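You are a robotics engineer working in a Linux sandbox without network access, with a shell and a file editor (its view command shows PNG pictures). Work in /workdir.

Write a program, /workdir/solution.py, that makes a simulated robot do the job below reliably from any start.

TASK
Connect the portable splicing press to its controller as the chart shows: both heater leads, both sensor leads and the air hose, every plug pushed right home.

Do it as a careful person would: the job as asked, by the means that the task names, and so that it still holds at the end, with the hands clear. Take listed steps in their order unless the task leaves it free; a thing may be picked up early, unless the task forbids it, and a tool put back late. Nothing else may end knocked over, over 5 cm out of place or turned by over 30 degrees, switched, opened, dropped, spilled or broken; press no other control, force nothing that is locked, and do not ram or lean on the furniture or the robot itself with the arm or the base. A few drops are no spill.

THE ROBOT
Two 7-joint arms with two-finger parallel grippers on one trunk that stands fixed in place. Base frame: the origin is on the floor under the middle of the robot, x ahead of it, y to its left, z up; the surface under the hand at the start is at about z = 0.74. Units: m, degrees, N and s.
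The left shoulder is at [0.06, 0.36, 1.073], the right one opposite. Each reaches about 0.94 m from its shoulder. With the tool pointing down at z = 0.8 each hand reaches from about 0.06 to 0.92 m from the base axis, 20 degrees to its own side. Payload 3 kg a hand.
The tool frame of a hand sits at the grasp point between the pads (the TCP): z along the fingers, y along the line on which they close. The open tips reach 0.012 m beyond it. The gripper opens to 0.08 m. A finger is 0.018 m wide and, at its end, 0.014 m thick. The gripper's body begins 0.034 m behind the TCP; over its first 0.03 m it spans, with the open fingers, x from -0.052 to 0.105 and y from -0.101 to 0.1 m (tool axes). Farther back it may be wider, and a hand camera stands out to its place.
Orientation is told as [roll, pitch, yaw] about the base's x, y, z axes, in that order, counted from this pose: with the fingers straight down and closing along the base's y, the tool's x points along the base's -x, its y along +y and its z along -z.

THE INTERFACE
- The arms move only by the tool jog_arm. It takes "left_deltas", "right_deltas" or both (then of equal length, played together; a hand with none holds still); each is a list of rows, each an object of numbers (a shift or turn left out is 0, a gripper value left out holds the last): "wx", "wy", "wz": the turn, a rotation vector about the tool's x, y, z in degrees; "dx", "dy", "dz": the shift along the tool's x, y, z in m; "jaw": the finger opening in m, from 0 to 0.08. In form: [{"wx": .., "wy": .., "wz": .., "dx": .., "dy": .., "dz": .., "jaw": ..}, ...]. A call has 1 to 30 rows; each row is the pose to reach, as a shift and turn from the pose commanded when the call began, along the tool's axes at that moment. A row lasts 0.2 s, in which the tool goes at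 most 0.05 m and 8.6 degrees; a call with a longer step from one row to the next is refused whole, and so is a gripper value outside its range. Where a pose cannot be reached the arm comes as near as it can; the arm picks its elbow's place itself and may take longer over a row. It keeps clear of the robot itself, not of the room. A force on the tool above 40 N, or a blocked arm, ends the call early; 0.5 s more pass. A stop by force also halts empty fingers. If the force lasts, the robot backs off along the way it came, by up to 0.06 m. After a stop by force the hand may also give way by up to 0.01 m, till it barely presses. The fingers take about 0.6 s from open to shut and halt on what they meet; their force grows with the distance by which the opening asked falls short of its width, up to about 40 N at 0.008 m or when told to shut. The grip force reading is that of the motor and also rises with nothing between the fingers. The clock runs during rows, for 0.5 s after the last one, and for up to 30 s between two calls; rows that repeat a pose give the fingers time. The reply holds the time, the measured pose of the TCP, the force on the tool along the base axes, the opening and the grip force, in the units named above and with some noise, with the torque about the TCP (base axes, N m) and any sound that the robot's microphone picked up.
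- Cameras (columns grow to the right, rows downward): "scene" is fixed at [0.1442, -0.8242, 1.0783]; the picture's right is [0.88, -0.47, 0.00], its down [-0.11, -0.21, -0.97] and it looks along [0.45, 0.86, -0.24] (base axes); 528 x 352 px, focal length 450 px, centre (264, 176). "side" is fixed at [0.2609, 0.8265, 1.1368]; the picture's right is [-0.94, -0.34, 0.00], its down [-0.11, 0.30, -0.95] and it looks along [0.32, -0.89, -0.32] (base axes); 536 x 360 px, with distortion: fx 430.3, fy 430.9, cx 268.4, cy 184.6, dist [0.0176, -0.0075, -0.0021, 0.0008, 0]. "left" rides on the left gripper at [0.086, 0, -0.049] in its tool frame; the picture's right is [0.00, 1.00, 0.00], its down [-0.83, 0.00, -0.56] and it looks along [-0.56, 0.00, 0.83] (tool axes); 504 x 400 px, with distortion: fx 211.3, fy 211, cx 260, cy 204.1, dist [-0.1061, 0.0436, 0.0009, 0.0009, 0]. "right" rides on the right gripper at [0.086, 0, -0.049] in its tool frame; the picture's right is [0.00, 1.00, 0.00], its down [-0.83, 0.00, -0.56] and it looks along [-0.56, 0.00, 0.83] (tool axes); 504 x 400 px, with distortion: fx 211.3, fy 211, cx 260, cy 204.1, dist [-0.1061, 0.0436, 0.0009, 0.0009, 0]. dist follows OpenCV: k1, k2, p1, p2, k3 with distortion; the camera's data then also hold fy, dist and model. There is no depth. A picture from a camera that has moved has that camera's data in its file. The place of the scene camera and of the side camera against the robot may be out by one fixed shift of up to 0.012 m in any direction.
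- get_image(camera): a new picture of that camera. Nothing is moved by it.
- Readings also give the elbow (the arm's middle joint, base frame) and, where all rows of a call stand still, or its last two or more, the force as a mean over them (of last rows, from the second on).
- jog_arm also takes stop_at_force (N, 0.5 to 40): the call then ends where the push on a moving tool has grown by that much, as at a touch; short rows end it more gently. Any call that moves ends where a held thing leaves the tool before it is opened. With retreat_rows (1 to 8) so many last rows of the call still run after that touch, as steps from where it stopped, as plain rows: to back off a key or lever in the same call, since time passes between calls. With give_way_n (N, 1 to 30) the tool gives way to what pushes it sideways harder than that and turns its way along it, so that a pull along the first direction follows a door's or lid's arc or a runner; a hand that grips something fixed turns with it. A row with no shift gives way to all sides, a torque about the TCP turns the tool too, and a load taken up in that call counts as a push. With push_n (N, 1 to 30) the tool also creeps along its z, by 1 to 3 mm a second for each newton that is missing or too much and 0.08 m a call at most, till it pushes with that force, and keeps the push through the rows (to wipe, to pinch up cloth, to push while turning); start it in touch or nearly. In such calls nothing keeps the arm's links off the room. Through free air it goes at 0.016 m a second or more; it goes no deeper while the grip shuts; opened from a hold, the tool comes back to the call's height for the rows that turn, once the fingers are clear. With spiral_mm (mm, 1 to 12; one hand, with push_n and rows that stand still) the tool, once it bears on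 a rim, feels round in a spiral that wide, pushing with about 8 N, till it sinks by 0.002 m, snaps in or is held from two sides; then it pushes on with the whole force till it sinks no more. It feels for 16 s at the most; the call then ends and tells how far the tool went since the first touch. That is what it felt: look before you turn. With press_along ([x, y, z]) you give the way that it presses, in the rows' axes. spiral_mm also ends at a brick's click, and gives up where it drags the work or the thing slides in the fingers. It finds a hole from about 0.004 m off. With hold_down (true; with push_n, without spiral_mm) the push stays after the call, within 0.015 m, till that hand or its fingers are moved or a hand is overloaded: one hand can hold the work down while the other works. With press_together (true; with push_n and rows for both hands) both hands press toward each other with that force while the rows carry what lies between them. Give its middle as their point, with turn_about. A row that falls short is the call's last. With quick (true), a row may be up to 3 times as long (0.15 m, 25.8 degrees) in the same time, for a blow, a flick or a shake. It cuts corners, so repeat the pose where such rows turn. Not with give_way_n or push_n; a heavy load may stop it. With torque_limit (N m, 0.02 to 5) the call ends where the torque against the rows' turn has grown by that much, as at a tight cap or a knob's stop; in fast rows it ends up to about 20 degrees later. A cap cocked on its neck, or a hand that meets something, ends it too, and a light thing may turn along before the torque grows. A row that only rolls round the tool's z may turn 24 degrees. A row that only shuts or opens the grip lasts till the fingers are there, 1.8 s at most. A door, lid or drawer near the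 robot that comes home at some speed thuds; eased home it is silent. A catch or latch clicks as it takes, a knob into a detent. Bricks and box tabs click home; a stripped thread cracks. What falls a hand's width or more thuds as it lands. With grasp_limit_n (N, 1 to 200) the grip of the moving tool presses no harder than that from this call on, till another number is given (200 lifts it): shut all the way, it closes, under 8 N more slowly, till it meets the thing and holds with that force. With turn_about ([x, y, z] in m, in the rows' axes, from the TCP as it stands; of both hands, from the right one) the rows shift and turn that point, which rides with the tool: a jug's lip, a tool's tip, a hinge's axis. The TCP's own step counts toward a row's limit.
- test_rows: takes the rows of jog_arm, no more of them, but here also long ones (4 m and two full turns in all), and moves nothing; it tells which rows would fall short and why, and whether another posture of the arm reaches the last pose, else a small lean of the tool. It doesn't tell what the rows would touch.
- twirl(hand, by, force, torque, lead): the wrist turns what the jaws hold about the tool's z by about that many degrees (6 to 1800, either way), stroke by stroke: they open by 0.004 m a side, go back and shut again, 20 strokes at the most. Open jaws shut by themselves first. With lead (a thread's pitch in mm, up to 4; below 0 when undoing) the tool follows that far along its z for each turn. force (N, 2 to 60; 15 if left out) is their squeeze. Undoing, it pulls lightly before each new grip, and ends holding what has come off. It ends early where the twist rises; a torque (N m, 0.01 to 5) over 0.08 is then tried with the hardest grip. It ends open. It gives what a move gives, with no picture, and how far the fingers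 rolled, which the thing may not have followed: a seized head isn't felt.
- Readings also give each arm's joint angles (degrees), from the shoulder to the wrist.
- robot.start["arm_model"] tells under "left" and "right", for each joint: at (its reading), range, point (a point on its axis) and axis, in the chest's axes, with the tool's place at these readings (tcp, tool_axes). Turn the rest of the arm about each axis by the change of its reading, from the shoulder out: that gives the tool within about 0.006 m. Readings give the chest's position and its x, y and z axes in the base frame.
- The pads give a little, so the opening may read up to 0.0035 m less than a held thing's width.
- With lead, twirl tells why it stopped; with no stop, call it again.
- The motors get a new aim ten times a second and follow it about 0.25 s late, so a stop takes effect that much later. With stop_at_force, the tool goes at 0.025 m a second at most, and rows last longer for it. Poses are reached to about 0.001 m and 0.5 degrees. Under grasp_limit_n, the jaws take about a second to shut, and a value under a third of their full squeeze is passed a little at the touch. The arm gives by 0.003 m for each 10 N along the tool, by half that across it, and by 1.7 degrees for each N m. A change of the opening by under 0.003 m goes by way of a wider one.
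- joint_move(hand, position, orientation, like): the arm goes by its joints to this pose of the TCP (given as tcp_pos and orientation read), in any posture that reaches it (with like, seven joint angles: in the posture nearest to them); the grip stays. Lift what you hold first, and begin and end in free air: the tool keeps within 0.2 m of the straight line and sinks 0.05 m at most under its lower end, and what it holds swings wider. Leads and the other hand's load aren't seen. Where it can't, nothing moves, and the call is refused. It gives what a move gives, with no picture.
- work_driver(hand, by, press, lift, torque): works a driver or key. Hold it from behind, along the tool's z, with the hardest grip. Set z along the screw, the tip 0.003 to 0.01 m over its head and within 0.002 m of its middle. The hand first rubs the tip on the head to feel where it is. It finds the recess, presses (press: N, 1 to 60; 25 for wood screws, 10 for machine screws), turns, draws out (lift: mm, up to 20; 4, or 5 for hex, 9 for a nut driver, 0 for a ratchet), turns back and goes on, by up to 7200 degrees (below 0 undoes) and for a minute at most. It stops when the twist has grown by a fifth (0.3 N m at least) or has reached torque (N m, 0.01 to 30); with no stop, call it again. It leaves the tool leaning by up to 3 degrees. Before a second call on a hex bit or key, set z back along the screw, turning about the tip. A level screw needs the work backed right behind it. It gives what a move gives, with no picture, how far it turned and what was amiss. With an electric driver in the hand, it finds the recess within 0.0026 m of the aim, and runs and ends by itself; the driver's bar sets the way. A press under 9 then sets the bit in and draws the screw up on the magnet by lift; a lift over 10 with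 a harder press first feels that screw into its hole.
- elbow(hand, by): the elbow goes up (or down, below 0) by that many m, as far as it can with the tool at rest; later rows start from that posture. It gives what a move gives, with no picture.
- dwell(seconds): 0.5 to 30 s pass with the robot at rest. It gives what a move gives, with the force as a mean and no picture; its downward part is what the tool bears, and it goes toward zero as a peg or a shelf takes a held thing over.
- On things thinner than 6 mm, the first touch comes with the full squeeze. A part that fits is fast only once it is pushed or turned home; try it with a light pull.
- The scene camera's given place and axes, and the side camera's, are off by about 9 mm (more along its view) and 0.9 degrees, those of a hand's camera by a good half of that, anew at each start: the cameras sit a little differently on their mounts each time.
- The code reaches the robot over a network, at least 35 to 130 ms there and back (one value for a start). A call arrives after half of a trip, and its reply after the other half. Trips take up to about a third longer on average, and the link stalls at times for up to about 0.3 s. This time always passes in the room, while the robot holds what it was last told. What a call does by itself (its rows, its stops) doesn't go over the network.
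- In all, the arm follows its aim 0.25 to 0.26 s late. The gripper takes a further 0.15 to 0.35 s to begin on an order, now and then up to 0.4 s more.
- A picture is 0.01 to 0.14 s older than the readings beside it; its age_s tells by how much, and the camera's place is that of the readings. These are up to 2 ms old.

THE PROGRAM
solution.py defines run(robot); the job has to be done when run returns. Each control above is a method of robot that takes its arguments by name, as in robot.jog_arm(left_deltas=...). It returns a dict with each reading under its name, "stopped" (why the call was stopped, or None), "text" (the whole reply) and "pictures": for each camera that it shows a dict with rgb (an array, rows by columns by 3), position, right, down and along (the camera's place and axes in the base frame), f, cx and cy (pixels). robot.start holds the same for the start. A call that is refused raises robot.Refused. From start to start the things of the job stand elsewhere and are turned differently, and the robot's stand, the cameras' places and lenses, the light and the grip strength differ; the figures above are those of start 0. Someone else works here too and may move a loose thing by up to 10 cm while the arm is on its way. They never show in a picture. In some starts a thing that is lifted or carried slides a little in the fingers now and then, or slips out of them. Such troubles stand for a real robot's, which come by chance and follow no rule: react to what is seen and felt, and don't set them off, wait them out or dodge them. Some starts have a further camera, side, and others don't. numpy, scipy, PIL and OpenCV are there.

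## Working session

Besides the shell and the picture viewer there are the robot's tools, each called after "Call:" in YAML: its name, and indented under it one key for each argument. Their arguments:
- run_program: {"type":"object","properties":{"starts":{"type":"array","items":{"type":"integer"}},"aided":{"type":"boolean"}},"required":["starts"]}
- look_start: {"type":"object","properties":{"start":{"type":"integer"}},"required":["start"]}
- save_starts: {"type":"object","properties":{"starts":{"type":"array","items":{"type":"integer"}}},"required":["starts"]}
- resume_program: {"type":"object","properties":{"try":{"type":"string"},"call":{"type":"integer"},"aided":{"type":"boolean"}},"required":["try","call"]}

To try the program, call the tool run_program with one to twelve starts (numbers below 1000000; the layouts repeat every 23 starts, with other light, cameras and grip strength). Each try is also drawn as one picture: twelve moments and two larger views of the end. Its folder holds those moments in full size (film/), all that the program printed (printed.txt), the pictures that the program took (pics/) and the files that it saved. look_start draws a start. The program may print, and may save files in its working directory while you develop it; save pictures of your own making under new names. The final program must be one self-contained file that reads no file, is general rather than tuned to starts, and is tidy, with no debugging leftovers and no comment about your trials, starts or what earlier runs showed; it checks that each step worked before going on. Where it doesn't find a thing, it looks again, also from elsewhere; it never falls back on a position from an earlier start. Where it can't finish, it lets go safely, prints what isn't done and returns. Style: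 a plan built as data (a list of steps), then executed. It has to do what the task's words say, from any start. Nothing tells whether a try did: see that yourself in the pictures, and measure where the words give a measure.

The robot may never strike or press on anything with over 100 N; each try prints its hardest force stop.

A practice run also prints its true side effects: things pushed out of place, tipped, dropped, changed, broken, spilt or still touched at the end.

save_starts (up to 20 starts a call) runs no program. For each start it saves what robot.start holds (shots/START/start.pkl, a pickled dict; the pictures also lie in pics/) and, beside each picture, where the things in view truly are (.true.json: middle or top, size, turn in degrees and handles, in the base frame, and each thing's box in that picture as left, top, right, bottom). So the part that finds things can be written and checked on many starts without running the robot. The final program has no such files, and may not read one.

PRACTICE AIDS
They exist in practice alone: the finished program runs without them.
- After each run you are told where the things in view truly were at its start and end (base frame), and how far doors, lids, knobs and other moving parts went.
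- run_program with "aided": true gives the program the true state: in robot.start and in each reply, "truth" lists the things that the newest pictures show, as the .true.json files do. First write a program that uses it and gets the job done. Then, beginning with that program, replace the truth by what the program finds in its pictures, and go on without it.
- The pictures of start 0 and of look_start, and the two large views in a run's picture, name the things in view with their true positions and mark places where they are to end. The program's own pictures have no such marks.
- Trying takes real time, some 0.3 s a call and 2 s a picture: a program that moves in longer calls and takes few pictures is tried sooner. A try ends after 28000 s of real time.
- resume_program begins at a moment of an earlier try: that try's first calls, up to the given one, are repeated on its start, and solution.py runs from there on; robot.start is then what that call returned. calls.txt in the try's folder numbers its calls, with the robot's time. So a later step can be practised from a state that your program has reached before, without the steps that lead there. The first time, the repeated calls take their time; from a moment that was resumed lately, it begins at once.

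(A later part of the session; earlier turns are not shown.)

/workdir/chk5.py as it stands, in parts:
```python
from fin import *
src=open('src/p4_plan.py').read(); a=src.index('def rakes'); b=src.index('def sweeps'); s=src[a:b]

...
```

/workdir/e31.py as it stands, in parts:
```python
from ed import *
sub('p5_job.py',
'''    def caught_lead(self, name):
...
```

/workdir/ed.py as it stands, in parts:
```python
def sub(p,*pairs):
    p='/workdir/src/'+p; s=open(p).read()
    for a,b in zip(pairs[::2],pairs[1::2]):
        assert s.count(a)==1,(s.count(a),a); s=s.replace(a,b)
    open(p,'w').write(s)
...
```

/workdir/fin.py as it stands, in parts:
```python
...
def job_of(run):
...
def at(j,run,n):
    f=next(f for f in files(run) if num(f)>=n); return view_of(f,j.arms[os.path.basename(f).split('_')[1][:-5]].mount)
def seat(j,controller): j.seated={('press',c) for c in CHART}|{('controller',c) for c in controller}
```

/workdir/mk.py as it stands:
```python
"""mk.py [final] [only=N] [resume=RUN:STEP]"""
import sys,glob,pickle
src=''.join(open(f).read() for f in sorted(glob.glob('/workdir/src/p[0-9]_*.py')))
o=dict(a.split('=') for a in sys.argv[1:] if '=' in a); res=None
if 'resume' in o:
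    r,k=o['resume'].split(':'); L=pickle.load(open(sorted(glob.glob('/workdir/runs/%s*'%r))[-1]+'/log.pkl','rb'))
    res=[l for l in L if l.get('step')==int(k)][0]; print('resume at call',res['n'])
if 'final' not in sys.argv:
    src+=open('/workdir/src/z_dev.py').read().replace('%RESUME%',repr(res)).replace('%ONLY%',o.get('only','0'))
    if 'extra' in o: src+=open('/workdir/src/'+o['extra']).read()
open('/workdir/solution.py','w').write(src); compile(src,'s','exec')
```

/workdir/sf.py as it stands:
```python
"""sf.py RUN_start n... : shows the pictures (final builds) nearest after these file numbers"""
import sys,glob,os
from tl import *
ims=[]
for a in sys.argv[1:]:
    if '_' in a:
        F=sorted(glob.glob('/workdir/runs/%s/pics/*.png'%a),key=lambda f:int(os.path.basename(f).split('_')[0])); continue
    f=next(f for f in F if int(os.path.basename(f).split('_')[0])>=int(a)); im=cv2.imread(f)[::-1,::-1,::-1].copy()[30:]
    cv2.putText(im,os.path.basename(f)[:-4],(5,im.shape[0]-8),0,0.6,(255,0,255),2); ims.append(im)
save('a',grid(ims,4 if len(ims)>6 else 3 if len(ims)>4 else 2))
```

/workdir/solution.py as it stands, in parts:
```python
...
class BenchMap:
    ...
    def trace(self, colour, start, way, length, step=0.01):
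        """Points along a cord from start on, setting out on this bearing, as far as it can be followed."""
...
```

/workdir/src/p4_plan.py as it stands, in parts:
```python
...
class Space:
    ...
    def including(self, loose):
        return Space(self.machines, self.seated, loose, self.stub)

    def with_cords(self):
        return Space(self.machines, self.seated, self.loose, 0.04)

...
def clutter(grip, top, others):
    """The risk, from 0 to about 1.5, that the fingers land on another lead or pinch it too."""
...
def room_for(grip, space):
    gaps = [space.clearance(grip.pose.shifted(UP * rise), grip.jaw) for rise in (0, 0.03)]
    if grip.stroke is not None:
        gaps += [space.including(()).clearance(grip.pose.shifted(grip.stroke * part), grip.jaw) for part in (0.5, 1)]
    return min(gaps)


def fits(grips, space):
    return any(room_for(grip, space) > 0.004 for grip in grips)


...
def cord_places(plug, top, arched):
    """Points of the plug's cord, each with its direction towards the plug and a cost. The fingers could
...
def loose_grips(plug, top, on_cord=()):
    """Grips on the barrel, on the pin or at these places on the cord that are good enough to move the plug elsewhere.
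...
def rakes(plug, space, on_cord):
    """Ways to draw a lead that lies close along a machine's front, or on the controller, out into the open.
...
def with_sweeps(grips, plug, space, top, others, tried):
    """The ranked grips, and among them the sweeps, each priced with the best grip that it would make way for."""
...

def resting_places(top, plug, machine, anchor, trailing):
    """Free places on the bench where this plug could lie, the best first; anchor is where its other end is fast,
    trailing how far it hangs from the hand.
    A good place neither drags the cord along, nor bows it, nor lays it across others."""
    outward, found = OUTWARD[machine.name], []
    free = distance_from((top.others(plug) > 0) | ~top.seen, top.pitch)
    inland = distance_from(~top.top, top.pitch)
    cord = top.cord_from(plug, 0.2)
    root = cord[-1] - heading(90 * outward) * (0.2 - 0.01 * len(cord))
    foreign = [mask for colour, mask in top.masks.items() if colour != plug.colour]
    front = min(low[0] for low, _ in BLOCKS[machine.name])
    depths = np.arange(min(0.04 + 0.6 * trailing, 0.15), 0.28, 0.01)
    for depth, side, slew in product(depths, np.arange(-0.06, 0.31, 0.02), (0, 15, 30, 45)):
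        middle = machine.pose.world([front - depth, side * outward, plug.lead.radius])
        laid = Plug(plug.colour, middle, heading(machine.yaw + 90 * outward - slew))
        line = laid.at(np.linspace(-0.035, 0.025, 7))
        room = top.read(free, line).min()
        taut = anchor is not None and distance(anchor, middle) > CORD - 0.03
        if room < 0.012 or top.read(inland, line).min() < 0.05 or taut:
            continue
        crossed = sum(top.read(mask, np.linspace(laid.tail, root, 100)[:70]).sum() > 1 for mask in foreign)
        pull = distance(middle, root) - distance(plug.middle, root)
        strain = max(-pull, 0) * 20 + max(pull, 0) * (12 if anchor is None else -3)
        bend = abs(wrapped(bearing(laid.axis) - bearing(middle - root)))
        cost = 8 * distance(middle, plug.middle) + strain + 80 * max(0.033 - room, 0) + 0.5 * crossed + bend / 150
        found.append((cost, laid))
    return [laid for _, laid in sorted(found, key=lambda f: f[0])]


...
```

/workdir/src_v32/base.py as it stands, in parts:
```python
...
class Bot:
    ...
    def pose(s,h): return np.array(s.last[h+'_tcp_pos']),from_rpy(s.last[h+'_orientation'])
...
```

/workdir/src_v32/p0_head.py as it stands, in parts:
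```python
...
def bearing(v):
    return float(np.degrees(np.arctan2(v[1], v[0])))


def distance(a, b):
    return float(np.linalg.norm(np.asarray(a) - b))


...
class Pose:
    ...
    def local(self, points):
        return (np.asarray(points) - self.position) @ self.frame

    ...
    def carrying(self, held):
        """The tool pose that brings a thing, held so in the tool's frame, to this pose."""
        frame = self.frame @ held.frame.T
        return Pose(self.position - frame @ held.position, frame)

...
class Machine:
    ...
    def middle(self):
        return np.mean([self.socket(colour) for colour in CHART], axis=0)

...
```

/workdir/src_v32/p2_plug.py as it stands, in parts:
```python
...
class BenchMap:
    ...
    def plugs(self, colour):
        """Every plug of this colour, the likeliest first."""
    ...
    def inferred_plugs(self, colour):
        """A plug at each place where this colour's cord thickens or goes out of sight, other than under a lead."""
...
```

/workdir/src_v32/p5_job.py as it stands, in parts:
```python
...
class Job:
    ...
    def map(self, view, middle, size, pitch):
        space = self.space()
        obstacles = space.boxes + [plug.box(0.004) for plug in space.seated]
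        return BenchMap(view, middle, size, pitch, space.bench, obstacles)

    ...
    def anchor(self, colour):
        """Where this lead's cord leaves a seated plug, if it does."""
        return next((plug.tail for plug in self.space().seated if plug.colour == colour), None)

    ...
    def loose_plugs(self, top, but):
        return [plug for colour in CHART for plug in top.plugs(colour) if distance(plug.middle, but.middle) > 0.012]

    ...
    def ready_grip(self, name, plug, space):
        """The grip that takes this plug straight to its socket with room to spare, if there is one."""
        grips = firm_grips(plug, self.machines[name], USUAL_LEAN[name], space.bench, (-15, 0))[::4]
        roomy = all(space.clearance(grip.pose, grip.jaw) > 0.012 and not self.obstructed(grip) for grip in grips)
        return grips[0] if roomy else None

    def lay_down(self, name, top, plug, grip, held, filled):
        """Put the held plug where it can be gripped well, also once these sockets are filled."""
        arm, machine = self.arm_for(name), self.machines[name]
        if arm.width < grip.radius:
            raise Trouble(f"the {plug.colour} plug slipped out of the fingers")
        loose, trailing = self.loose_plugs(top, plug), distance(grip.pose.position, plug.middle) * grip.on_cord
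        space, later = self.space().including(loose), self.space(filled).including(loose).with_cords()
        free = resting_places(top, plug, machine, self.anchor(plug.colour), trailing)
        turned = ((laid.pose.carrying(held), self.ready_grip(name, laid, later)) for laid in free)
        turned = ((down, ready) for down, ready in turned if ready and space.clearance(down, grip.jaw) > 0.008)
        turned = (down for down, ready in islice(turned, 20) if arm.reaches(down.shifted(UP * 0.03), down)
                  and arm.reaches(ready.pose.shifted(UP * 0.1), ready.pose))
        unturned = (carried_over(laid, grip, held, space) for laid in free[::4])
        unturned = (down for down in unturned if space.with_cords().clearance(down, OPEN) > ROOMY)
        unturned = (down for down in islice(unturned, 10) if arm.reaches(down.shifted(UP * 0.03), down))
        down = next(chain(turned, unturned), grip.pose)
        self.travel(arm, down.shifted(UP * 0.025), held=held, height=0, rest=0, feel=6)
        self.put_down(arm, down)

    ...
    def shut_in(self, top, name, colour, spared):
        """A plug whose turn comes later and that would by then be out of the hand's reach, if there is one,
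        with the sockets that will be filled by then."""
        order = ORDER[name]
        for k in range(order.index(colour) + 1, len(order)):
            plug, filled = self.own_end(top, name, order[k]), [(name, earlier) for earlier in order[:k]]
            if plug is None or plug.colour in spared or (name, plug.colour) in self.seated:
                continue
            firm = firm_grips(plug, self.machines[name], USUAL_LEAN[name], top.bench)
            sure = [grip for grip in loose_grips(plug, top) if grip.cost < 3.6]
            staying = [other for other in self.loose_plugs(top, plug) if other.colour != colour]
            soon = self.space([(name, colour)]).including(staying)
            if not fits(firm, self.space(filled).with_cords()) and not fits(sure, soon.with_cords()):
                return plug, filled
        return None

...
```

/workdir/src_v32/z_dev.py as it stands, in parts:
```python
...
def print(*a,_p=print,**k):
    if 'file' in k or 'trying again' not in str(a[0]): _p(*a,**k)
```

```bash
cd /workdir; cat > chk8.py <<'EOF'
from fin import *
run='034_start177'; j=job_of(run); name='controller'; m=j.machines[name]; seat(j,['red','black']); ims=[]
pp=lambda p:(p.middle.round(3).tolist(),round(bearing(p.axis)),p.seen)
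for n in (545,547,549,636,638,640,642,667,669):
    v=at(j,run,n); top=j.map(v, v.eye + [0.19, 0, 0], (0.56, 0.72), 0.001)
    print(n,'top',[pp(p) for p in top.plugs('blue')],[pp(p) for p in top.inferred_plugs('blue')])
for n in (553,557,585,592,615,621,649,657,663):
    near=j.map(at(j,run,n),np.array([0.72,0.08,0.748]),(0.4,0.4),0.0006); P=near.plugs('blue'); I=near.inferred_plugs('blue')
    print(n,'near',[pp(p) for p in P],[pp(p) for p in I])
    if n in (557,592,621,657,663):
        for plug in (P or I)[:1]:
            space,others=j.space(),near.others(plug); on=list(cord_places(plug,near,['red','black']))
            R=with_sweeps(loose_grips(plug,near,on)+rakes(plug,space,on),plug,space,near,others,[])
            for g in R[:2]: print('     gap %.1f cost %.1f face %.0f jaw %.0f r %.1f clutter %.2f'%(room_for(g,space)*1e3,g.cost,g.facing,g.jaw*1e3,g.radius*1e3,clutter(g,near,others)),g.pose.position,g.stroke)
EOF
python chk8.py; python sf.py 034_start177 553 585 615 621 649 657 663 686
```

```text
545 top [] [([0.51, 0.143, 0.748], 96, False), ([0.691, 0.049, 0.748], 36, False)]
547 top [] []
549 top [([0.718, 0.08, 0.748], 46, True), ([0.708, 0.296, 0.748], 30, True)] [([0.705, 0.295, 0.748], 27, False)]
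636 top [] [([0.544, 0.165, 0.748], 80, False)]
638 top [] []
640 top [] [([0.745, 0.314, 0.748], 48, False), ([0.738, 0.123, 0.748], 40, False)]
642 top [([0.702, 0.258, 0.748], 29, True)] [([0.743, 0.127, 0.748], 42, False), ([0.746, 0.291, 0.748], 37, False)]
667 top [] [([0.545, 0.166, 0.748], 79, False)]
669 top [([0.726, 0.118, 0.748], 41, True)] []
553 near [([0.723, 0.077, 0.748], 44, True)] [([0.751, 0.091, 0.748], 44, False), ([0.552, 0.022, 0.748], 147, False), ([0.729, 0.099, 0.748], 62, False), ([0.552, 0.022, 0.748], 147, False)]
557 near [([0.714, 0.075, 0.748], 45, True)] [([0.514, 0.059, 0.748], 134, False), ([0.724, 0.084, 0.748], 45, False)]
     gap 17.9 cost 6.9 face 15 jaw 45 r 8.0 clutter 1.26 [0.7101 0.0737 0.7599] None
     gap 18.4 cost 7.5 face 15 jaw 45 r 8.0 clutter 1.57 [0.7101 0.0737 0.7561] None
585 near [([0.728, 0.092, 0.748], 59, True), ([0.69, 0.231, 0.748], 18, True)] [([0.675, 0.231, 0.748], 30, False), ([0.532, 0.098, 0.748], -127, False), ([0.533, 0.058, 0.748], 126, False), ([0.737, 0.1, 0.748], 59, False), ([0.532, 0.101, 0.748], -129, False), ([0.71, 0.248, 0.748], 31, False)]
592 near [([0.724, 0.089, 0.748], 58, True), ([0.73, 0.178, 0.748], -1, True)] [([0.742, 0.182, 0.748], 9, False), ([0.729, 0.092, 0.748], 57, False), ([0.728, 0.092, 0.748], 57, False), ([0.771, 0.168, 0.748], -13, False), ([0.743, 0.181, 0.748], 7, False)]
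     gap 68.9 cost 5.6 face 37 jaw 18 r 3.5 clutter 0.00 [0.5688 0.1364 0.7525] None
     gap 104.8 cost 5.7 face 37 jaw 18 r 3.5 clutter 0.00 [0.567  0.1351 0.7547] None
615 near [([0.728, 0.089, 0.748], 57, True), ([0.702, 0.227, 0.748], 26, True)] [([0.735, 0.098, 0.748], 61, False), ([0.748, 0.255, 0.748], 28, False)]
621 near [([0.723, 0.088, 0.748], 54, True)] [([0.729, 0.097, 0.748], 54, False), ([0.639, 0.194, 0.748], 34, False)]
     gap 70.0 cost 6.0 face 42 jaw 18 r 3.5 clutter 0.00 [0.5645 0.1373 0.7525] None
     gap 102.0 cost 6.2 face 42 jaw 18 r 3.5 clutter 0.00 [0.5628 0.1358 0.7547] None
649 near [([0.725, 0.113, 0.748], 54, True), ([0.73, 0.163, 0.748], -13, True)] [([0.777, 0.144, 0.748], -22, False), ([0.547, 0.072, 0.748], -77, False), ([0.571, 0.048, 0.748], 142, False)]
657 near [([0.725, 0.113, 0.748], 54, True), ([0.73, 0.163, 0.748], -13, True)] [([0.777, 0.143, 0.748], -23, False), ([0.546, 0.073, 0.748], -78, False), ([0.566, 0.054, 0.748], 139, False)]
     gap 50.6 cost 4.9 face 11 jaw 18 r 3.5 clutter 0.00 [0.6447 0.0091 0.7525] None
     gap 79.1 cost 5.1 face 11 jaw 18 r 3.5 clutter 0.00 [0.6424 0.0086 0.7547] None
663 near [([0.725, 0.113, 0.748], 54, True), ([0.73, 0.163, 0.748], -14, True)] [([0.776, 0.144, 0.748], -22, False), ([0.555, 0.063, 0.748], -67, False), ([0.57, 0.05, 0.748], 140, False)]
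     gap 47.5 cost 5.1 face 18 jaw 18 r 3.5 clutter 0.00 [0.6502 0.0107 0.7525] None
     gap 64.5 cost 5.3 face 18 jaw 18 r 3.5 clutter 0.00 [0.648  0.01   0.7547] None
```

View /workdir/v/a.png

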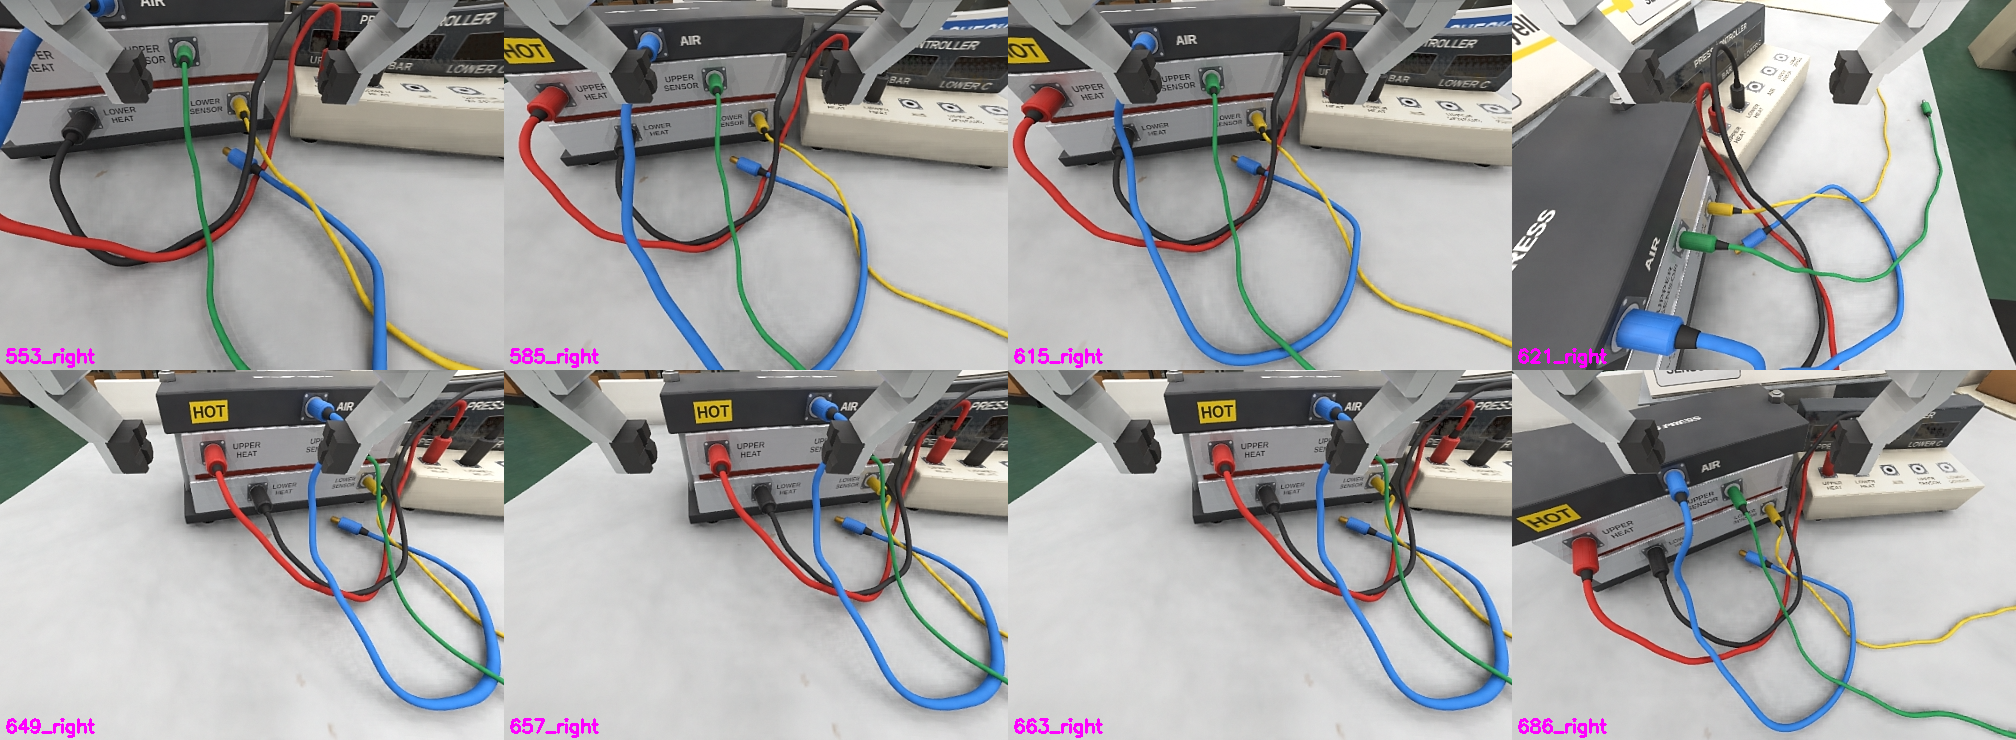

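```bash
cd /workdir; cat > e33.py <<'EOF'
from ed import *
sub('p4_plan.py',
'''def resting_places(top, plug''',
'''def near_corner(plug, machine, margin=0.0):
    """Whether this plug lies where the leads connected before it could sweep it in between the two machines."""
    x, y, _ = machine.pose.local(plug.middle)
    return machine.name == "controller" and x > -0.17 - margin and y > -0.02 - margin


def resting_places(top, plug''')
sub('p5_job.py',
'''        """A plug whose turn comes later and that would by then be out of the hand's reach, if there is one,
''',
'''        """A plug whose turn comes later and that could by then be out of the hand's reach, if there is one,
''',
'''            if not fits(firm, self.space(filled).with_cords()) and not fits(sure, soon.with_cords()):
                return plug, filled
''',
'''            roomy = fits(firm, self.space(filled).with_cords()) or fits(sure, soon.with_cords())
            if not roomy or near_corner(plug, self.machines[name]):
                return plug, filled
''',
'''        turned = ((laid.pose.carrying(held), self.ready_grip(name, laid, later)) for laid in free)
''',
'''        free.sort(key=lambda laid: bool(filled) and near_corner(laid, machine, 0.06))
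        turned = ((laid.pose.carrying(held), self.ready_grip(name, laid, later)) for laid in free)
''')
EOF
python e33.py; cat > chk9.py <<'EOF'
from fin import *
from multiprocessing import Pool
def one(a):
    run,n=a; j=job_of(run); seat(j,[]); name='controller'; m=j.machines[name]
    v=at(j,run,n); top=j.map(v, v.eye + [0.19, 0, 0], (0.56, 0.72), 0.001)
    r=j.shut_in(top,name,'red',[])
    if not r: return run+' none'
    plug,filled=r; loose=j.loose_plugs(top,plug); later=j.space(filled).including(loose).with_cords()
    free=resting_places(top,plug,m,j.anchor(plug.colour),0); n0=len(free)
    free.sort(key=lambda laid: near_corner(laid,m,0.06))
    ok=list(islice((l for l in free if j.ready_grip(name,l,later)),3))
    return '%s %s %s free %d out %d -> '%(run,plug.colour,(m.pose.local(plug.middle)[:2]*1e3).round(),n0,sum(not near_corner(l,m,0.06) for l in free))+' '.join('%s@%d d%.2f'%((m.pose.local(l.middle)[:2]*1e3).round(),bearing(l.axis)-m.yaw,distance(l.middle,j.anchor(plug.colour))) for l in ok)
A=[('034_start177',293),('032_start154',322),('033_start170',248),('034_start216',267),('033_start172',243),('032_start151',335),('032_start159',261),('034_start182',265),('032_start161',253),('033_start165',307)]
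with Pool(2) as p:
    for s in p.map(one,A): print(s)
EOF
python chk9.py
```

```text
034_start177 blue [-148.  -14.] free 485 out 250 -> [-258. -100.]@-90 d0.43 [-268.  -80.]@-90 d0.42 [-268. -100.]@-90 d0.43
032_start154 blue [-121.   31.] free 414 out 174 -> [-268.  -80.]@-90 d0.42 [-268. -100.]@-90 d0.43 [-278.  -60.]@-90 d0.40
033_start170 blue [-134.   73.] free 334 out 177 -> [-298.   -0.]@-90 d0.36 [-198. -180.]@-105 d0.51 [-288.  -20.]@-90 d0.37
034_start216 blue [-123.   52.] free 335 out 148 -> 
033_start172 blue [-168.   25.] free 283 out 124 -> [-238.   60.]@-105 d0.39 [-248.   20.]@-90 d0.42 [-238.   60.]@-120 d0.39
032_start151 blue [-91.  13.] free 347 out 168 -> [-218.   60.]@-90 d0.34
032_start159 blue [-122.    2.] free 268 out 121 -> [-258.   60.]@-105 d0.40 [-218.   20.]@-105 d0.41 [-208.   20.]@-90 d0.40
034_start182 none
032_start161 blue [-81. -26.] free 180 out 105 -> [-248.   40.]@-90 d0.39 [-248.   20.]@-135 d0.41 [-258.   40.]@-90 d0.40
033_start165 none
```

```bash
cd /workdir; cmp solution.py solution_v32_final.py && echo same_as_v32; diff -r src_v32 src
```

```text
same_as_v32
diff -r src_v32/p4_plan.py src/p4_plan.py
313a314,319
> def near_corner(plug, machine, margin=0.0):
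>     """Whether this plug lies where the leads connected before it could sweep it in between the two machines."""
>     x, y, _ = machine.pose.local(plug.middle)
>     return machine.name == "controller" and x > -0.17 - margin and y > -0.02 - margin
> 
> 
diff -r src_v32/p5_job.py src/p5_job.py
329a330
>         free.sort(key=lambda laid: bool(filled) and near_corner(laid, machine, 0.06))
517c518
<         """A plug whose turn comes later and that would by then be out of the hand's reach, if there is one,
---
>         """A plug whose turn comes later and that could by then be out of the hand's reach, if there is one,
528c529,530
<             if not fits(firm, self.space(filled).with_cords()) and not fits(sure, soon.with_cords()):
---
>             roomy = fits(firm, self.space(filled).with_cords()) or fits(sure, soon.with_cords())
>             if not roomy or near_corner(plug, self.machines[name]):
```

```bash
cd /workdir; cp src_v32/p4_plan.py src_v32/p5_job.py src/; cat > e34.py <<'EOF'
from ed import *
sub('p5_job.py',
'''        """A plug whose turn comes later and that would by then be out of the hand's reach, if there is one,
''',
'''        """A plug whose turn comes later and that could by then be out of the hand's reach, if there is one,
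''',
'''            if not fits(firm, self.space(filled).with_cords()) and not fits(sure, soon.with_cords()):
                return plug, filled
''',
'''            roomy = fits(firm, self.space(filled).with_cords()) or fits(sure, soon.with_cords())
            if not roomy or self.refuges(name, top, plug, filled):
                return plug, filled
''',
'''        free = resting_places(top, plug, machine, self.anchor(plug.colour), trailing)
''',
'''        free = resting_places(top, plug, machine, self.anchor(plug.colour), trailing)
        free = self.refuges(name, top, plug, filled, trailing) + free
''',
'''    def lay_down(self, name''',
'''    def refuges(self, name, top, plug, filled, trailing=0.0):
        """Good places farther out, if the leads that go into these sockets could sweep this plug into the corner
        between the machines."""
        machine = self.machines[name]
        x, y, _ = machine.pose.local(plug.middle)
        if name == "press" or not filled or x < -0.17 or y < -0.02:
            return []
        later = self.space(filled).including(self.loose_plugs(top, plug)).with_cords()
        return [laid for laid in resting_places(top, plug, machine, self.anchor(plug.colour), trailing)
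                if machine.pose.local(laid.middle)[1] < -0.07 and self.ready_grip(name, laid, later)]

    def lay_down(self, name''')
EOF
python e34.py; cat > chk9.py <<'EOF'
from fin import *
from multiprocessing import Pool
def one(a):
    run,n=a; j=job_of(run); seat(j,[]); name='controller'; m=j.machines[name]
    v=at(j,run,n); top=j.map(v, v.eye + [0.19, 0, 0], (0.56, 0.72), 0.001)
    t=time.time(); r=j.shut_in(top,name,'red',[]); t=time.time()-t
    if not r: return run+' none %.1fs'%t
    plug,filled=r; R=j.refuges(name,top,plug,filled)
    return '%s %s %.1fs %d -> '%(run,plug.colour,t,len(R))+' '.join('%s@%d d%.2f'%((m.pose.local(l.middle)[:2]*1e3).round(),bearing(l.axis)-m.yaw,distance(l.middle,j.anchor(plug.colour))) for l in R[:3])
A=[('034_start177',293),('032_start154',322),('033_start170',248),('034_start216',267),('034_start193',221),('033_start172',243),('032_start151',335),('032_start159',261),('032_start161',253),('033_start165',307)]
with Pool(2) as p:
    for s in p.map(one,A): print(s)
EOF
python chk9.py; awk 'length>120' src/p*.py; python -c "print([(s,s%23) for s in (200,239,223,197,195,205,246,262,207,208)])"
```

```text
034_start177 blue 2.6s 12 -> [-258. -100.]@-90 d0.43 [-268.  -80.]@-90 d0.42 [-268. -100.]@-90 d0.43
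032_start154 blue 2.0s 6 -> [-268.  -80.]@-90 d0.42 [-268. -100.]@-90 d0.43 [-268. -100.]@-105 d0.43
033_start170 blue 1.5s 1 -> [-198. -180.]@-105 d0.51
034_start216 none 2.0s
034_start193 blue 1.5s 5 -> [-208. -180.]@-105 d0.51 [-208. -180.]@-120 d0.51 [-218. -180.]@-120 d0.51
033_start172 none 1.3s
032_start151 none 3.0s
032_start159 none 2.5s
032_start161 blue 1.1s 0 -> 
033_start165 none 1.1s
[(200, 16), (239, 9), (223, 16), (197, 13), (195, 11), (205, 21), (246, 16), (262, 9), (207, 0), (208, 1)]
```

```bash
cd /workdir; python mk.py final; rm -rf src_v33; cp -r src src_v33; cp solution.py solution_v33_final.py; grep -c "z_dev\|trace.txt\|pickle" solution.py
```

```text
0
```

Call:
run_program:
  starts: [200,239,223,197,195,205,246,262,207,208]
  aided: false

```text
start 200: the program ran to its end; ended at 1083 s after 515 calls; force stops 0; side effects: none; picture: runs/035_start200/film.png
truly, at the start (base frame, m): red heater lead middle [0.617, 0.055, 0.747]; red heater plug middle [0.627, 0.351, 0.75], turned -2.0 degrees; red heater plug middle [0.569, -0.235, 0.75], turned 162.0 degrees; black heater lead middle [0.595, -0.074, 0.745]; black heater plug middle [0.547, 0.219, 0.75], turned -171.0 degrees; black heater plug middle [0.64, -0.367, 0.75], turned 6.0 degrees; blue air hose middle [0.73, -0.123, 0.744]; blue air plug middle [0.669, 0.164, 0.748], turned -168.0 degrees; blue air plug middle [0.791, -0.41, 0.748], turned -168.0 degrees; green sensor lead middle [0.481, 0.039, 0.743]; green sensor plug middle [0.48, 0.332, 0.747], turned 0.0 degrees; green sensor plug middle [0.482, -0.255, 0.747], turned -180.0 degrees; yellow sensor lead middle [0.589, -0.074, 0.743]; yellow sensor plug middle [0.584, 0.219, 0.747], turned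 1.0 degrees; yellow sensor plug middle [0.593, -0.368, 0.747], turned -179.0 degrees; portable splicing press middle [0.818, 0.196, 0.824], turned -78.0 degrees
truly, at the end (base frame, m): red heater lead middle [0.699, 0.118, 0.804]; red heater plug middle [0.722, 0.283, 0.84], turned -74.0 degrees; red heater plug middle [0.812, -0.022, 0.818], turned 158.0 degrees; black heater lead middle [0.716, 0.071, 0.807]; black heater plug middle [0.732, 0.234, 0.785], turned 100.0 degrees; black heater plug middle [0.804, -0.073, 0.818], turned -175.0 degrees; blue air hose middle [0.711, 0.047, 0.827]; blue air plug middle [0.747, 0.181, 0.88], turned 121.0 degrees; blue air plug middle [0.796, -0.125, 0.815], turned -174.0 degrees; green sensor lead middle [0.714, -0.02, 0.805]; green sensor plug middle [0.758, 0.128, 0.84], turned 96.0 degrees; green sensor plug middle [0.788, -0.176, 0.815], turned 156.0 degrees; yellow sensor lead middle [0.698, -0.074, 0.783]; yellow sensor plug middle [0.769, 0.079, 0.785], turned -78.0 degrees; yellow sensor plug middle [0.779, -0.227, 0.815], turned 170.0 degrees
the fingers missed the yellow plug; trying again

start 239: the program ran to its end; ended at 23 s after 18 calls; force stops 0; side effects: none; picture: runs/035_start239/film.png
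truly, at the start (base frame, m): red heater lead middle [0.671, 0.007, 0.744]; red heater plug middle [0.651, 0.303, 0.75], turned 4.0 degrees; red heater plug middle [0.692, -0.289, 0.75], turned -176.0 degrees; black heater lead middle [0.588, 0.019, 0.744]; black heater plug middle [0.56, 0.315, 0.75], turned 6.0 degrees; black heater plug middle [0.615, -0.276, 0.75], turned -175.0 degrees; blue air hose middle [0.742, -0.001, 0.744]; blue air plug middle [0.725, 0.292, 0.748], turned -177.0 degrees; blue air plug middle [0.759, -0.294, 0.748], turned -177.0 degrees; green sensor lead middle [0.558, -0.148, 0.743]; green sensor plug middle [0.541, 0.144, 0.747], turned 9.0 degrees; green sensor plug middle [0.556, -0.441, 0.747], turned 179.0 degrees; yellow sensor lead middle [0.649, -0.077, 0.743]; yellow sensor plug middle [0.62, 0.215, 0.747], turned 6.0 degrees; yellow sensor plug middle [0.676, -0.369, 0.747], turned -175.0 degrees; portable splicing press middle [0.819, 0.102, 0.824], turned -91.0 degrees
truly, at the end (base frame, m): red heater lead middle [0.671, 0.007, 0.744]; red heater plug middle [0.651, 0.303, 0.75], turned 4.0 degrees; red heater plug middle [0.692, -0.289, 0.75], turned -176.0 degrees; black heater lead middle [0.588, 0.019, 0.744]; black heater plug middle [0.56, 0.315, 0.75], turned 6.0 degrees; black heater plug middle [0.615, -0.276, 0.75], turned -175.0 degrees; blue air hose middle [0.742, -0.001, 0.744]; blue air plug middle [0.725, 0.292, 0.748], turned -177.0 degrees; blue air plug middle [0.759, -0.294, 0.748], turned -177.0 degrees; green sensor lead middle [0.558, -0.148, 0.743]; green sensor plug middle [0.541, 0.144, 0.747], turned 9.0 degrees; green sensor plug middle [0.556, -0.441, 0.747], turned 179.0 degrees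; yellow sensor lead middle [0.649, -0.077, 0.743]; yellow sensor plug middle [0.62, 0.215, 0.747], turned 6.0 degrees; yellow sensor plug middle [0.676, -0.369, 0.747], turned -175.0 degrees; press controller middle [0.873, -0.231, 0.806], turned -98.0 degrees
survey: the controller's sockets do not show clearly
Not done: the yellow plug is not in the press's lower sensor socket.
Not done: the green plug is not in the press's upper sensor socket.
Not done: the black plug is not in the press's lower heat socket.
Not done: the blue plug is not in the press's air socket.
Not done: the red plug is not in the press's upper heat socket.
Not done: the red plug is not in the controller's upper heat socket.
Not done: the black plug is not in the controller's lower heat socket.
Not done: the blue plug is not in the controller's air socket.
Not done: the green plug is not in the controller's upper sensor socket.
Not done: the yellow plug is not in the controller's lower sensor socket.

start 223: the program ran to its end; ended at 1157 s after 528 calls; force stops 0; side effects: none; picture: runs/035_start223/film.png
truly, at the start (base frame, m): red heater lead middle [0.617, 0.055, 0.747]; red heater plug middle [0.627, 0.351, 0.75], turned -2.0 degrees; red heater plug middle [0.569, -0.235, 0.75], turned 162.0 degrees; black heater lead middle [0.595, -0.074, 0.745]; black heater plug middle [0.547, 0.219, 0.75], turned -171.0 degrees; black heater plug middle [0.64, -0.367, 0.75], turned 6.0 degrees; blue air hose middle [0.73, -0.123, 0.744]; blue air plug middle [0.669, 0.164, 0.748], turned -168.0 degrees; blue air plug middle [0.791, -0.41, 0.748], turned -168.0 degrees; green sensor lead middle [0.481, 0.039, 0.743]; green sensor plug middle [0.48, 0.332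, 0.747], turned 0.0 degrees; green sensor plug middle [0.482, -0.255, 0.747], turned -180.0 degrees; yellow sensor lead middle [0.589, -0.074, 0.743]; yellow sensor plug middle [0.584, 0.219, 0.747], turned 1.0 degrees; yellow sensor plug middle [0.593, -0.368, 0.747], turned -179.0 degrees; portable splicing press middle [0.818, 0.196, 0.824], turned -78.0 degrees
truly, at the end (base frame, m): red heater lead middle [0.7, 0.118, 0.805]; red heater plug middle [0.722, 0.283, 0.84], turned -71.0 degrees; red heater plug middle [0.813, -0.022, 0.818], turned 152.0 degrees; black heater lead middle [0.705, 0.061, 0.796]; black heater plug middle [0.732, 0.234, 0.785], turned 101.0 degrees; black heater plug middle [0.804, -0.073, 0.818], turned 166.0 degrees; blue air hose middle [0.699, 0.04, 0.824]; blue air plug middle [0.747, 0.181, 0.88], turned -52.0 degrees; blue air plug middle [0.796, -0.124, 0.815], turned 94.0 degrees; green sensor lead middle [0.711, -0.018, 0.803]; green sensor plug middle [0.758, 0.128, 0.84], turned 85.0 degrees; green sensor plug middle [0.788, -0.176, 0.815], turned 159.0 degrees; yellow sensor lead middle [0.707, -0.052, 0.79]; yellow sensor plug middle [0.769, 0.079, 0.785], turned -99.0 degrees; yellow sensor plug middle [0.779, -0.227, 0.815], turned 162.0 degrees
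the fingers missed the yellow plug; trying again
there is no room to grip the yellow plug; trying again

start 197: the program ran to its end; ended at 1005 s after 444 calls; force stops 0; side effects: none; picture: runs/035_start197/film.png
truly, at the start (base frame, m): red heater lead middle [0.731, 0.153, 0.746]; red heater plug middle [0.774, 0.447, 0.75], turned -9.0 degrees; red heater plug middle [0.674, -0.138, 0.75], turned 167.0 degrees; black heater lead middle [0.637, 0.106, 0.744]; black heater plug middle [0.659, 0.401, 0.75], turned -4.0 degrees; black heater plug middle [0.615, -0.19, 0.75], turned 176.0 degrees; blue air hose middle [0.724, 0.072, 0.744]; blue air plug middle [0.724, 0.361, 0.748], turned 163.0 degrees; blue air plug middle [0.732, -0.218, 0.748], turned -7.0 degrees; green sensor lead middle [0.555, 0.118, 0.743]; green sensor plug middle [0.571, 0.411, 0.747], turned -3.0 degrees; green sensor plug middle [0.538, -0.175, 0.747], turned 177.0 degrees; yellow sensor lead middle [0.598, -0.012, 0.743]; yellow sensor plug middle [0.621, 0.281, 0.747], turned -4.0 degrees; yellow sensor plug middle [0.575, -0.304, 0.747], turned 176.0 degrees; press controller middle [0.839, -0.162, 0.806], turned -93.0 degrees
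truly, at the end (base frame, m): red heater lead middle [0.713, 0.118, 0.817]; red heater plug middle [0.749, 0.299, 0.84], turned -83.0 degrees; red heater plug middle [0.822, -0.057, 0.818], turned 146.0 degrees; black heater lead middle [0.732, 0.065, 0.825]; black heater plug middle [0.751, 0.249, 0.785], turned -84.0 degrees; black heater plug middle [0.819, -0.108, 0.818], turned 164.0 degrees; blue air hose middle [0.734, 0.025, 0.843]; blue air plug middle [0.757, 0.194, 0.88], turned -34.0 degrees; blue air plug middle [0.817, -0.16, 0.815], turned 103.0 degrees; green sensor lead middle [0.736, -0.029, 0.805]; green sensor plug middle [0.76, 0.139, 0.84], turned 36.0 degrees; green sensor plug middle [0.814, -0.213, 0.815], turned 152.0 degrees; yellow sensor lead middle [0.721, -0.066, 0.8]; yellow sensor plug middle [0.763, 0.089, 0.785], turned -93.0 degrees; yellow sensor plug middle [0.812, -0.264, 0.815], turned 160.0 degrees

start 195: the program ran to its end; ended at 905 s after 427 calls; force stops 0; side effects: none; picture: runs/035_start195/film.png
truly, at the start (base frame, m): red heater lead middle [0.626, 0.043, 0.744]; red heater plug middle [0.636, 0.34, 0.75], turned -2.0 degrees; red heater plug middle [0.617, -0.254, 0.75], turned -180.0 degrees; black heater lead middle [0.614, -0.096, 0.747]; black heater plug middle [0.548, 0.193, 0.75], turned -170.0 degrees; black heater plug middle [0.694, -0.382, 0.75], turned 16.0 degrees; blue air hose middle [0.681, -0.114, 0.745]; blue air plug middle [0.656, 0.174, 0.748], turned -162.0 degrees; blue air plug middle [0.626, -0.399, 0.748], turned -176.0 degrees; green sensor lead middle [0.515, 0.083, 0.743]; green sensor plug middle [0.541, 0.376, 0.747], turned -5.0 degrees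; green sensor plug middle [0.49, -0.209, 0.747], turned 175.0 degrees; yellow sensor lead middle [0.58, -0.063, 0.743]; yellow sensor plug middle [0.604, 0.229, 0.747], turned -5.0 degrees; yellow sensor plug middle [0.557, -0.356, 0.747], turned 175.0 degrees; portable splicing press middle [0.808, 0.153, 0.824], turned -87.0 degrees
truly, at the end (base frame, m): red heater lead middle [0.671, 0.07, 0.818]; red heater plug middle [0.726, 0.253, 0.84], turned -83.0 degrees; red heater plug middle [0.784, -0.096, 0.818], turned 153.0 degrees; black heater lead middle [0.692, 0.03, 0.81]; black heater plug middle [0.729, 0.203, 0.785], turned 91.0 degrees; black heater plug middle [0.794, -0.148, 0.818], turned -140.0 degrees; blue air hose middle [0.716, -0.006, 0.84]; blue air plug middle [0.736, 0.149, 0.88], turned 94.0 degrees; blue air plug middle [0.804, -0.199, 0.815], turned -160.0 degrees; green sensor lead middle [0.711, -0.073, 0.806]; green sensor plug middle [0.739, 0.094, 0.84], turned 85.0 degrees; green sensor plug middle [0.814, -0.25, 0.815], turned 146.0 degrees; yellow sensor lead middle [0.714, -0.101, 0.807]; yellow sensor plug middle [0.742, 0.044, 0.785], turned 97.0 degrees; yellow sensor plug middle [0.823, -0.301, 0.815], turned -159.0 degrees

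start 205: the program ran to its end; ended at 1157 s after 532 calls; force stops 0; side effects: none; picture: runs/035_start205/film.png
truly, at the start (base frame, m): red heater lead middle [0.586, 0.12, 0.746]; red heater plug middle [0.578, 0.416, 0.75], turned 1.0 degrees; red heater plug middle [0.585, -0.176, 0.75], turned -179.0 degrees; black heater lead middle [0.496, 0.123, 0.744]; black heater plug middle [0.503, 0.419, 0.75], turned -1.0 degrees; black heater plug middle [0.489, -0.174, 0.75], turned 179.0 degrees; blue air hose middle [0.652, 0.028, 0.744]; blue air plug middle [0.647, 0.322, 0.748], turned -179.0 degrees; blue air plug middle [0.657, -0.265, 0.748], turned -179.0 degrees; green sensor lead middle [0.438, 0.067, 0.743]; green sensor plug middle [0.442, 0.36, 0.747], turned -1.0 degrees; green sensor plug middle [0.434, -0.227, 0.747], turned 179.0 degrees; yellow sensor lead middle [0.586, 0.126, 0.743]; yellow sensor plug middle [0.625, 0.417, 0.747], turned -7.0 degrees; yellow sensor plug middle [0.549, -0.165, 0.747], turned 173.0 degrees; press controller middle [0.743, -0.076, 0.806], turned -87.0 degrees
truly, at the end (base frame, m): red heater lead middle [0.638, 0.215, 0.824]; red heater plug middle [0.715, 0.376, 0.84], turned -95.0 degrees; red heater plug middle [0.716, 0.027, 0.818], turned 159.0 degrees; black heater lead middle [0.655, 0.16, 0.842]; black heater plug middle [0.705, 0.327, 0.785], turned -99.0 degrees; black heater plug middle [0.719, -0.025, 0.818], turned 171.0 degrees; blue air hose middle [0.653, 0.122, 0.835]; blue air plug middle [0.697, 0.273, 0.88], turned 70.0 degrees; blue air plug middle [0.721, -0.077, 0.815], turned 119.0 degrees; green sensor lead middle [0.644, 0.065, 0.804]; green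 sensor plug middle [0.686, 0.219, 0.84], turned -88.0 degrees; green sensor plug middle [0.724, -0.129, 0.815], turned 153.0 degrees; yellow sensor lead middle [0.658, 0.021, 0.819]; yellow sensor plug middle [0.675, 0.17, 0.785], turned -100.0 degrees; yellow sensor plug middle [0.726, -0.181, 0.815], turned -131.0 degrees

start 246: the program ran to its end; ended at 1014 s after 476 calls; force stops 0; side effects: none; picture: runs/035_start246/film.png
truly, at the start (base frame, m): red heater lead middle [0.617, 0.055, 0.747]; red heater plug middle [0.627, 0.351, 0.75], turned -2.0 degrees; red heater plug middle [0.569, -0.235, 0.75], turned 162.0 degrees; black heater lead middle [0.595, -0.074, 0.745]; black heater plug middle [0.547, 0.219, 0.75], turned -171.0 degrees; black heater plug middle [0.64, -0.367, 0.75], turned 6.0 degrees; blue air hose middle [0.73, -0.123, 0.744]; blue air plug middle [0.669, 0.164, 0.748], turned -168.0 degrees; blue air plug middle [0.791, -0.41, 0.748], turned -168.0 degrees; green sensor lead middle [0.481, 0.039, 0.743]; green sensor plug middle [0.48, 0.332, 0.747], turned 0.0 degrees; green sensor plug middle [0.482, -0.255, 0.747], turned -180.0 degrees; yellow sensor lead middle [0.589, -0.074, 0.743]; yellow sensor plug middle [0.584, 0.219, 0.747], turned 1.0 degrees; yellow sensor plug middle [0.593, -0.368, 0.747], turned -179.0 degrees; press controller middle [0.817, -0.128, 0.806], turned -99.0 degrees
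truly, at the end (base frame, m): red heater lead middle [0.7, 0.118, 0.803]; red heater plug middle [0.722, 0.283, 0.84], turned -74.0 degrees; red heater plug middle [0.812, -0.022, 0.818], turned 157.0 degrees; black heater lead middle [0.72, 0.071, 0.815]; black heater plug middle [0.732, 0.234, 0.785], turned 87.0 degrees; black heater plug middle [0.804, -0.073, 0.818], turned -175.0 degrees; blue air hose middle [0.71, 0.049, 0.83]; blue air plug middle [0.747, 0.181, 0.88], turned 107.0 degrees; blue air plug middle [0.796, -0.125, 0.815], turned 174.0 degrees; green sensor lead middle [0.708, -0.021, 0.804]; green sensor plug middle [0.758, 0.128, 0.84], turned 42.0 degrees; green sensor plug middle [0.788, -0.176, 0.815], turned 160.0 degrees; yellow sensor lead middle [0.703, -0.082, 0.786]; yellow sensor plug middle [0.769, 0.079, 0.785], turned -77.0 degrees; yellow sensor plug middle [0.779, -0.227, 0.815], turned 174.0 degrees
the fingers missed the yellow plug; trying again

start 262: the program ran to its end; ended at 892 s after 410 calls; force stops 0; side effects: none; picture: runs/035_start262/film.png
truly, at the start (base frame, m): red heater lead middle [0.671, 0.007, 0.744]; red heater plug middle [0.651, 0.303, 0.75], turned 4.0 degrees; red heater plug middle [0.691, -0.289, 0.75], turned -176.0 degrees; black heater lead middle [0.588, 0.019, 0.744]; black heater plug middle [0.56, 0.314, 0.75], turned 6.0 degrees; black heater plug middle [0.615, -0.276, 0.75], turned -175.0 degrees; blue air hose middle [0.742, -0.001, 0.744]; blue air plug middle [0.725, 0.292, 0.748], turned -177.0 degrees; blue air plug middle [0.759, -0.294, 0.748], turned -177.0 degrees; green sensor lead middle [0.558, -0.148, 0.743]; green sensor plug middle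 [0.541, 0.144, 0.747], turned 9.0 degrees; green sensor plug middle [0.556, -0.442, 0.747], turned 179.0 degrees; yellow sensor lead middle [0.649, -0.077, 0.743]; yellow sensor plug middle [0.62, 0.215, 0.747], turned 6.0 degrees; yellow sensor plug middle [0.676, -0.369, 0.747], turned -175.0 degrees; portable splicing press middle [0.819, 0.102, 0.824], turned -91.0 degrees
truly, at the end (base frame, m): red heater lead middle [0.733, 0.032, 0.814]; red heater plug middle [0.744, 0.208, 0.839], turned -88.0 degrees; red heater plug middle [0.865, -0.124, 0.818], turned 136.0 degrees; black heater lead middle [0.742, -0.016, 0.851]; black heater plug middle [0.744, 0.158, 0.785], turned -88.0 degrees; black heater plug middle [0.858, -0.176, 0.818], turned 167.0 degrees; blue air hose middle [0.745, -0.052, 0.837]; blue air plug middle [0.746, 0.103, 0.88], turned -86.0 degrees; blue air plug middle [0.851, -0.228, 0.815], turned 101.0 degrees; green sensor lead middle [0.749, -0.106, 0.802]; green sensor plug middle [0.745, 0.048, 0.84], turned -90.0 degrees; green sensor plug middle [0.843, -0.279, 0.815], turned 128.0 degrees; yellow sensor lead middle [0.742, -0.163, 0.792]; yellow sensor plug middle [0.744, -0.002, 0.785], turned -94.0 degrees; yellow sensor plug middle [0.836, -0.331, 0.815], turned 156.0 degrees

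start 207: the program ran to its end; ended at 921 s after 451 calls; force stops 0; side effects: none; picture: runs/035_start207/film.png
truly, at the start (base frame, m): red heater lead middle [0.647, 0.095, 0.749]; red heater plug middle [0.655, 0.388, 0.75], turned 7.0 degrees; red heater plug middle [0.579, -0.192, 0.75], turned 163.0 degrees; black heater lead middle [0.499, 0.056, 0.745]; black heater plug middle [0.488, 0.353, 0.75], turned 2.0 degrees; black heater plug middle [0.508, -0.24, 0.75], turned -173.0 degrees; blue air hose middle [0.618, -0.013, 0.744]; blue air plug middle [0.602, 0.276, 0.748], turned -8.0 degrees; blue air plug middle [0.633, -0.302, 0.748], turned -6.0 degrees; green sensor lead middle [0.501, -0.137, 0.743]; green sensor plug middle [0.445, 0.151, 0.747], turned 11.0 degrees; green sensor plug middle [0.557, -0.425, 0.747], turned -169.0 degrees; yellow sensor lead middle [0.588, -0.138, 0.743]; yellow sensor plug middle [0.536, 0.151, 0.747], turned 10.0 degrees; yellow sensor plug middle [0.638, -0.427, 0.747], turned -170.0 degrees; portable splicing press middle [0.74, 0.147, 0.824], turned -100.0 degrees
truly, at the end (base frame, m): red heater lead middle [0.633, 0.094, 0.812]; red heater plug middle [0.684, 0.263, 0.84], turned -100.0 degrees; red heater plug middle [0.714, -0.091, 0.818], turned 100.0 degrees; black heater lead middle [0.633, 0.041, 0.825]; black heater plug middle [0.675, 0.214, 0.785], turned -98.0 degrees; black heater plug middle [0.716, -0.143, 0.818], turned 157.0 degrees; blue air hose middle [0.633, -0.002, 0.837]; blue air plug middle [0.668, 0.159, 0.88], turned 38.0 degrees; blue air plug middle [0.716, -0.195, 0.815], turned 136.0 degrees; green sensor lead middle [0.622, -0.062,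 0.801]; green sensor plug middle [0.659, 0.105, 0.84], turned -97.0 degrees; green sensor plug middle [0.718, -0.247, 0.815], turned 145.0 degrees; yellow sensor lead middle [0.641, -0.118, 0.801]; yellow sensor plug middle [0.65, 0.056, 0.785], turned 85.0 degrees; yellow sensor plug middle [0.718, -0.299, 0.815], turned 167.0 degrees

start 208: the program ran to its end; ended at 990 s after 455 calls; force stops 0; side effects: none; picture: runs/035_start208/film.png
truly, at the start (base frame, m): red heater lead middle [0.527, 0.011, 0.744]; red heater plug middle [0.518, 0.307, 0.75], turned 2.0 degrees; red heater plug middle [0.536, -0.285, 0.75], turned -178.0 degrees; black heater lead middle [0.445, -0.042, 0.745]; black heater plug middle [0.454, 0.254, 0.75], turned 180.0 degrees; black heater plug middle [0.467, -0.337, 0.75], turned 9.0 degrees; blue air hose middle [0.562, -0.082, 0.744]; blue air plug middle [0.556, 0.212, 0.748], turned -179.0 degrees; blue air plug middle [0.569, -0.375, 0.748], turned -179.0 degrees; green sensor lead middle [0.378, -0.114, 0.743]; green sensor plug middle [0.373, 0.179, 0.747], turned 1.0 degrees; green sensor plug middle [0.383, -0.408, 0.747], turned -179.0 degrees; yellow sensor lead middle [0.458, -0.207, 0.743]; yellow sensor plug middle [0.49, 0.082, 0.747], turned -4.0 degrees; yellow sensor plug middle [0.429, -0.498, 0.747], turned 176.0 degrees; portable splicing press middle [0.707, 0.109, 0.824], turned -100.0 degrees
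truly, at the end (base frame, m): red heater lead middle [0.601, 0.056, 0.812]; red heater plug middle [0.651, 0.225, 0.84], turned -94.0 degrees; red heater plug middle [0.718, -0.105, 0.818], turned -179.0 degrees; black heater lead middle [0.607, 0.004, 0.817]; black heater plug middle [0.643, 0.176, 0.785], turned 80.0 degrees; black heater plug middle [0.713, -0.157, 0.818], turned -151.0 degrees; blue air hose middle [0.615, -0.016, 0.833]; blue air plug middle [0.636, 0.122, 0.879], turned 74.0 degrees; blue air plug middle [0.709, -0.208, 0.815], turned 130.0 degrees; green sensor lead middle [0.622, -0.066, 0.824]; green sensor plug middle [0.626, 0.068, 0.84], turned -91.0 degrees; green sensor plug middle [0.704, -0.26, 0.815], turned 113.0 degrees; yellow sensor lead middle [0.642, -0.131, 0.815]; yellow sensor plug middle [0.617, 0.018, 0.785], turned -99.0 degrees; yellow sensor plug middle [0.7, -0.312, 0.815], turned -47.0 degrees
```

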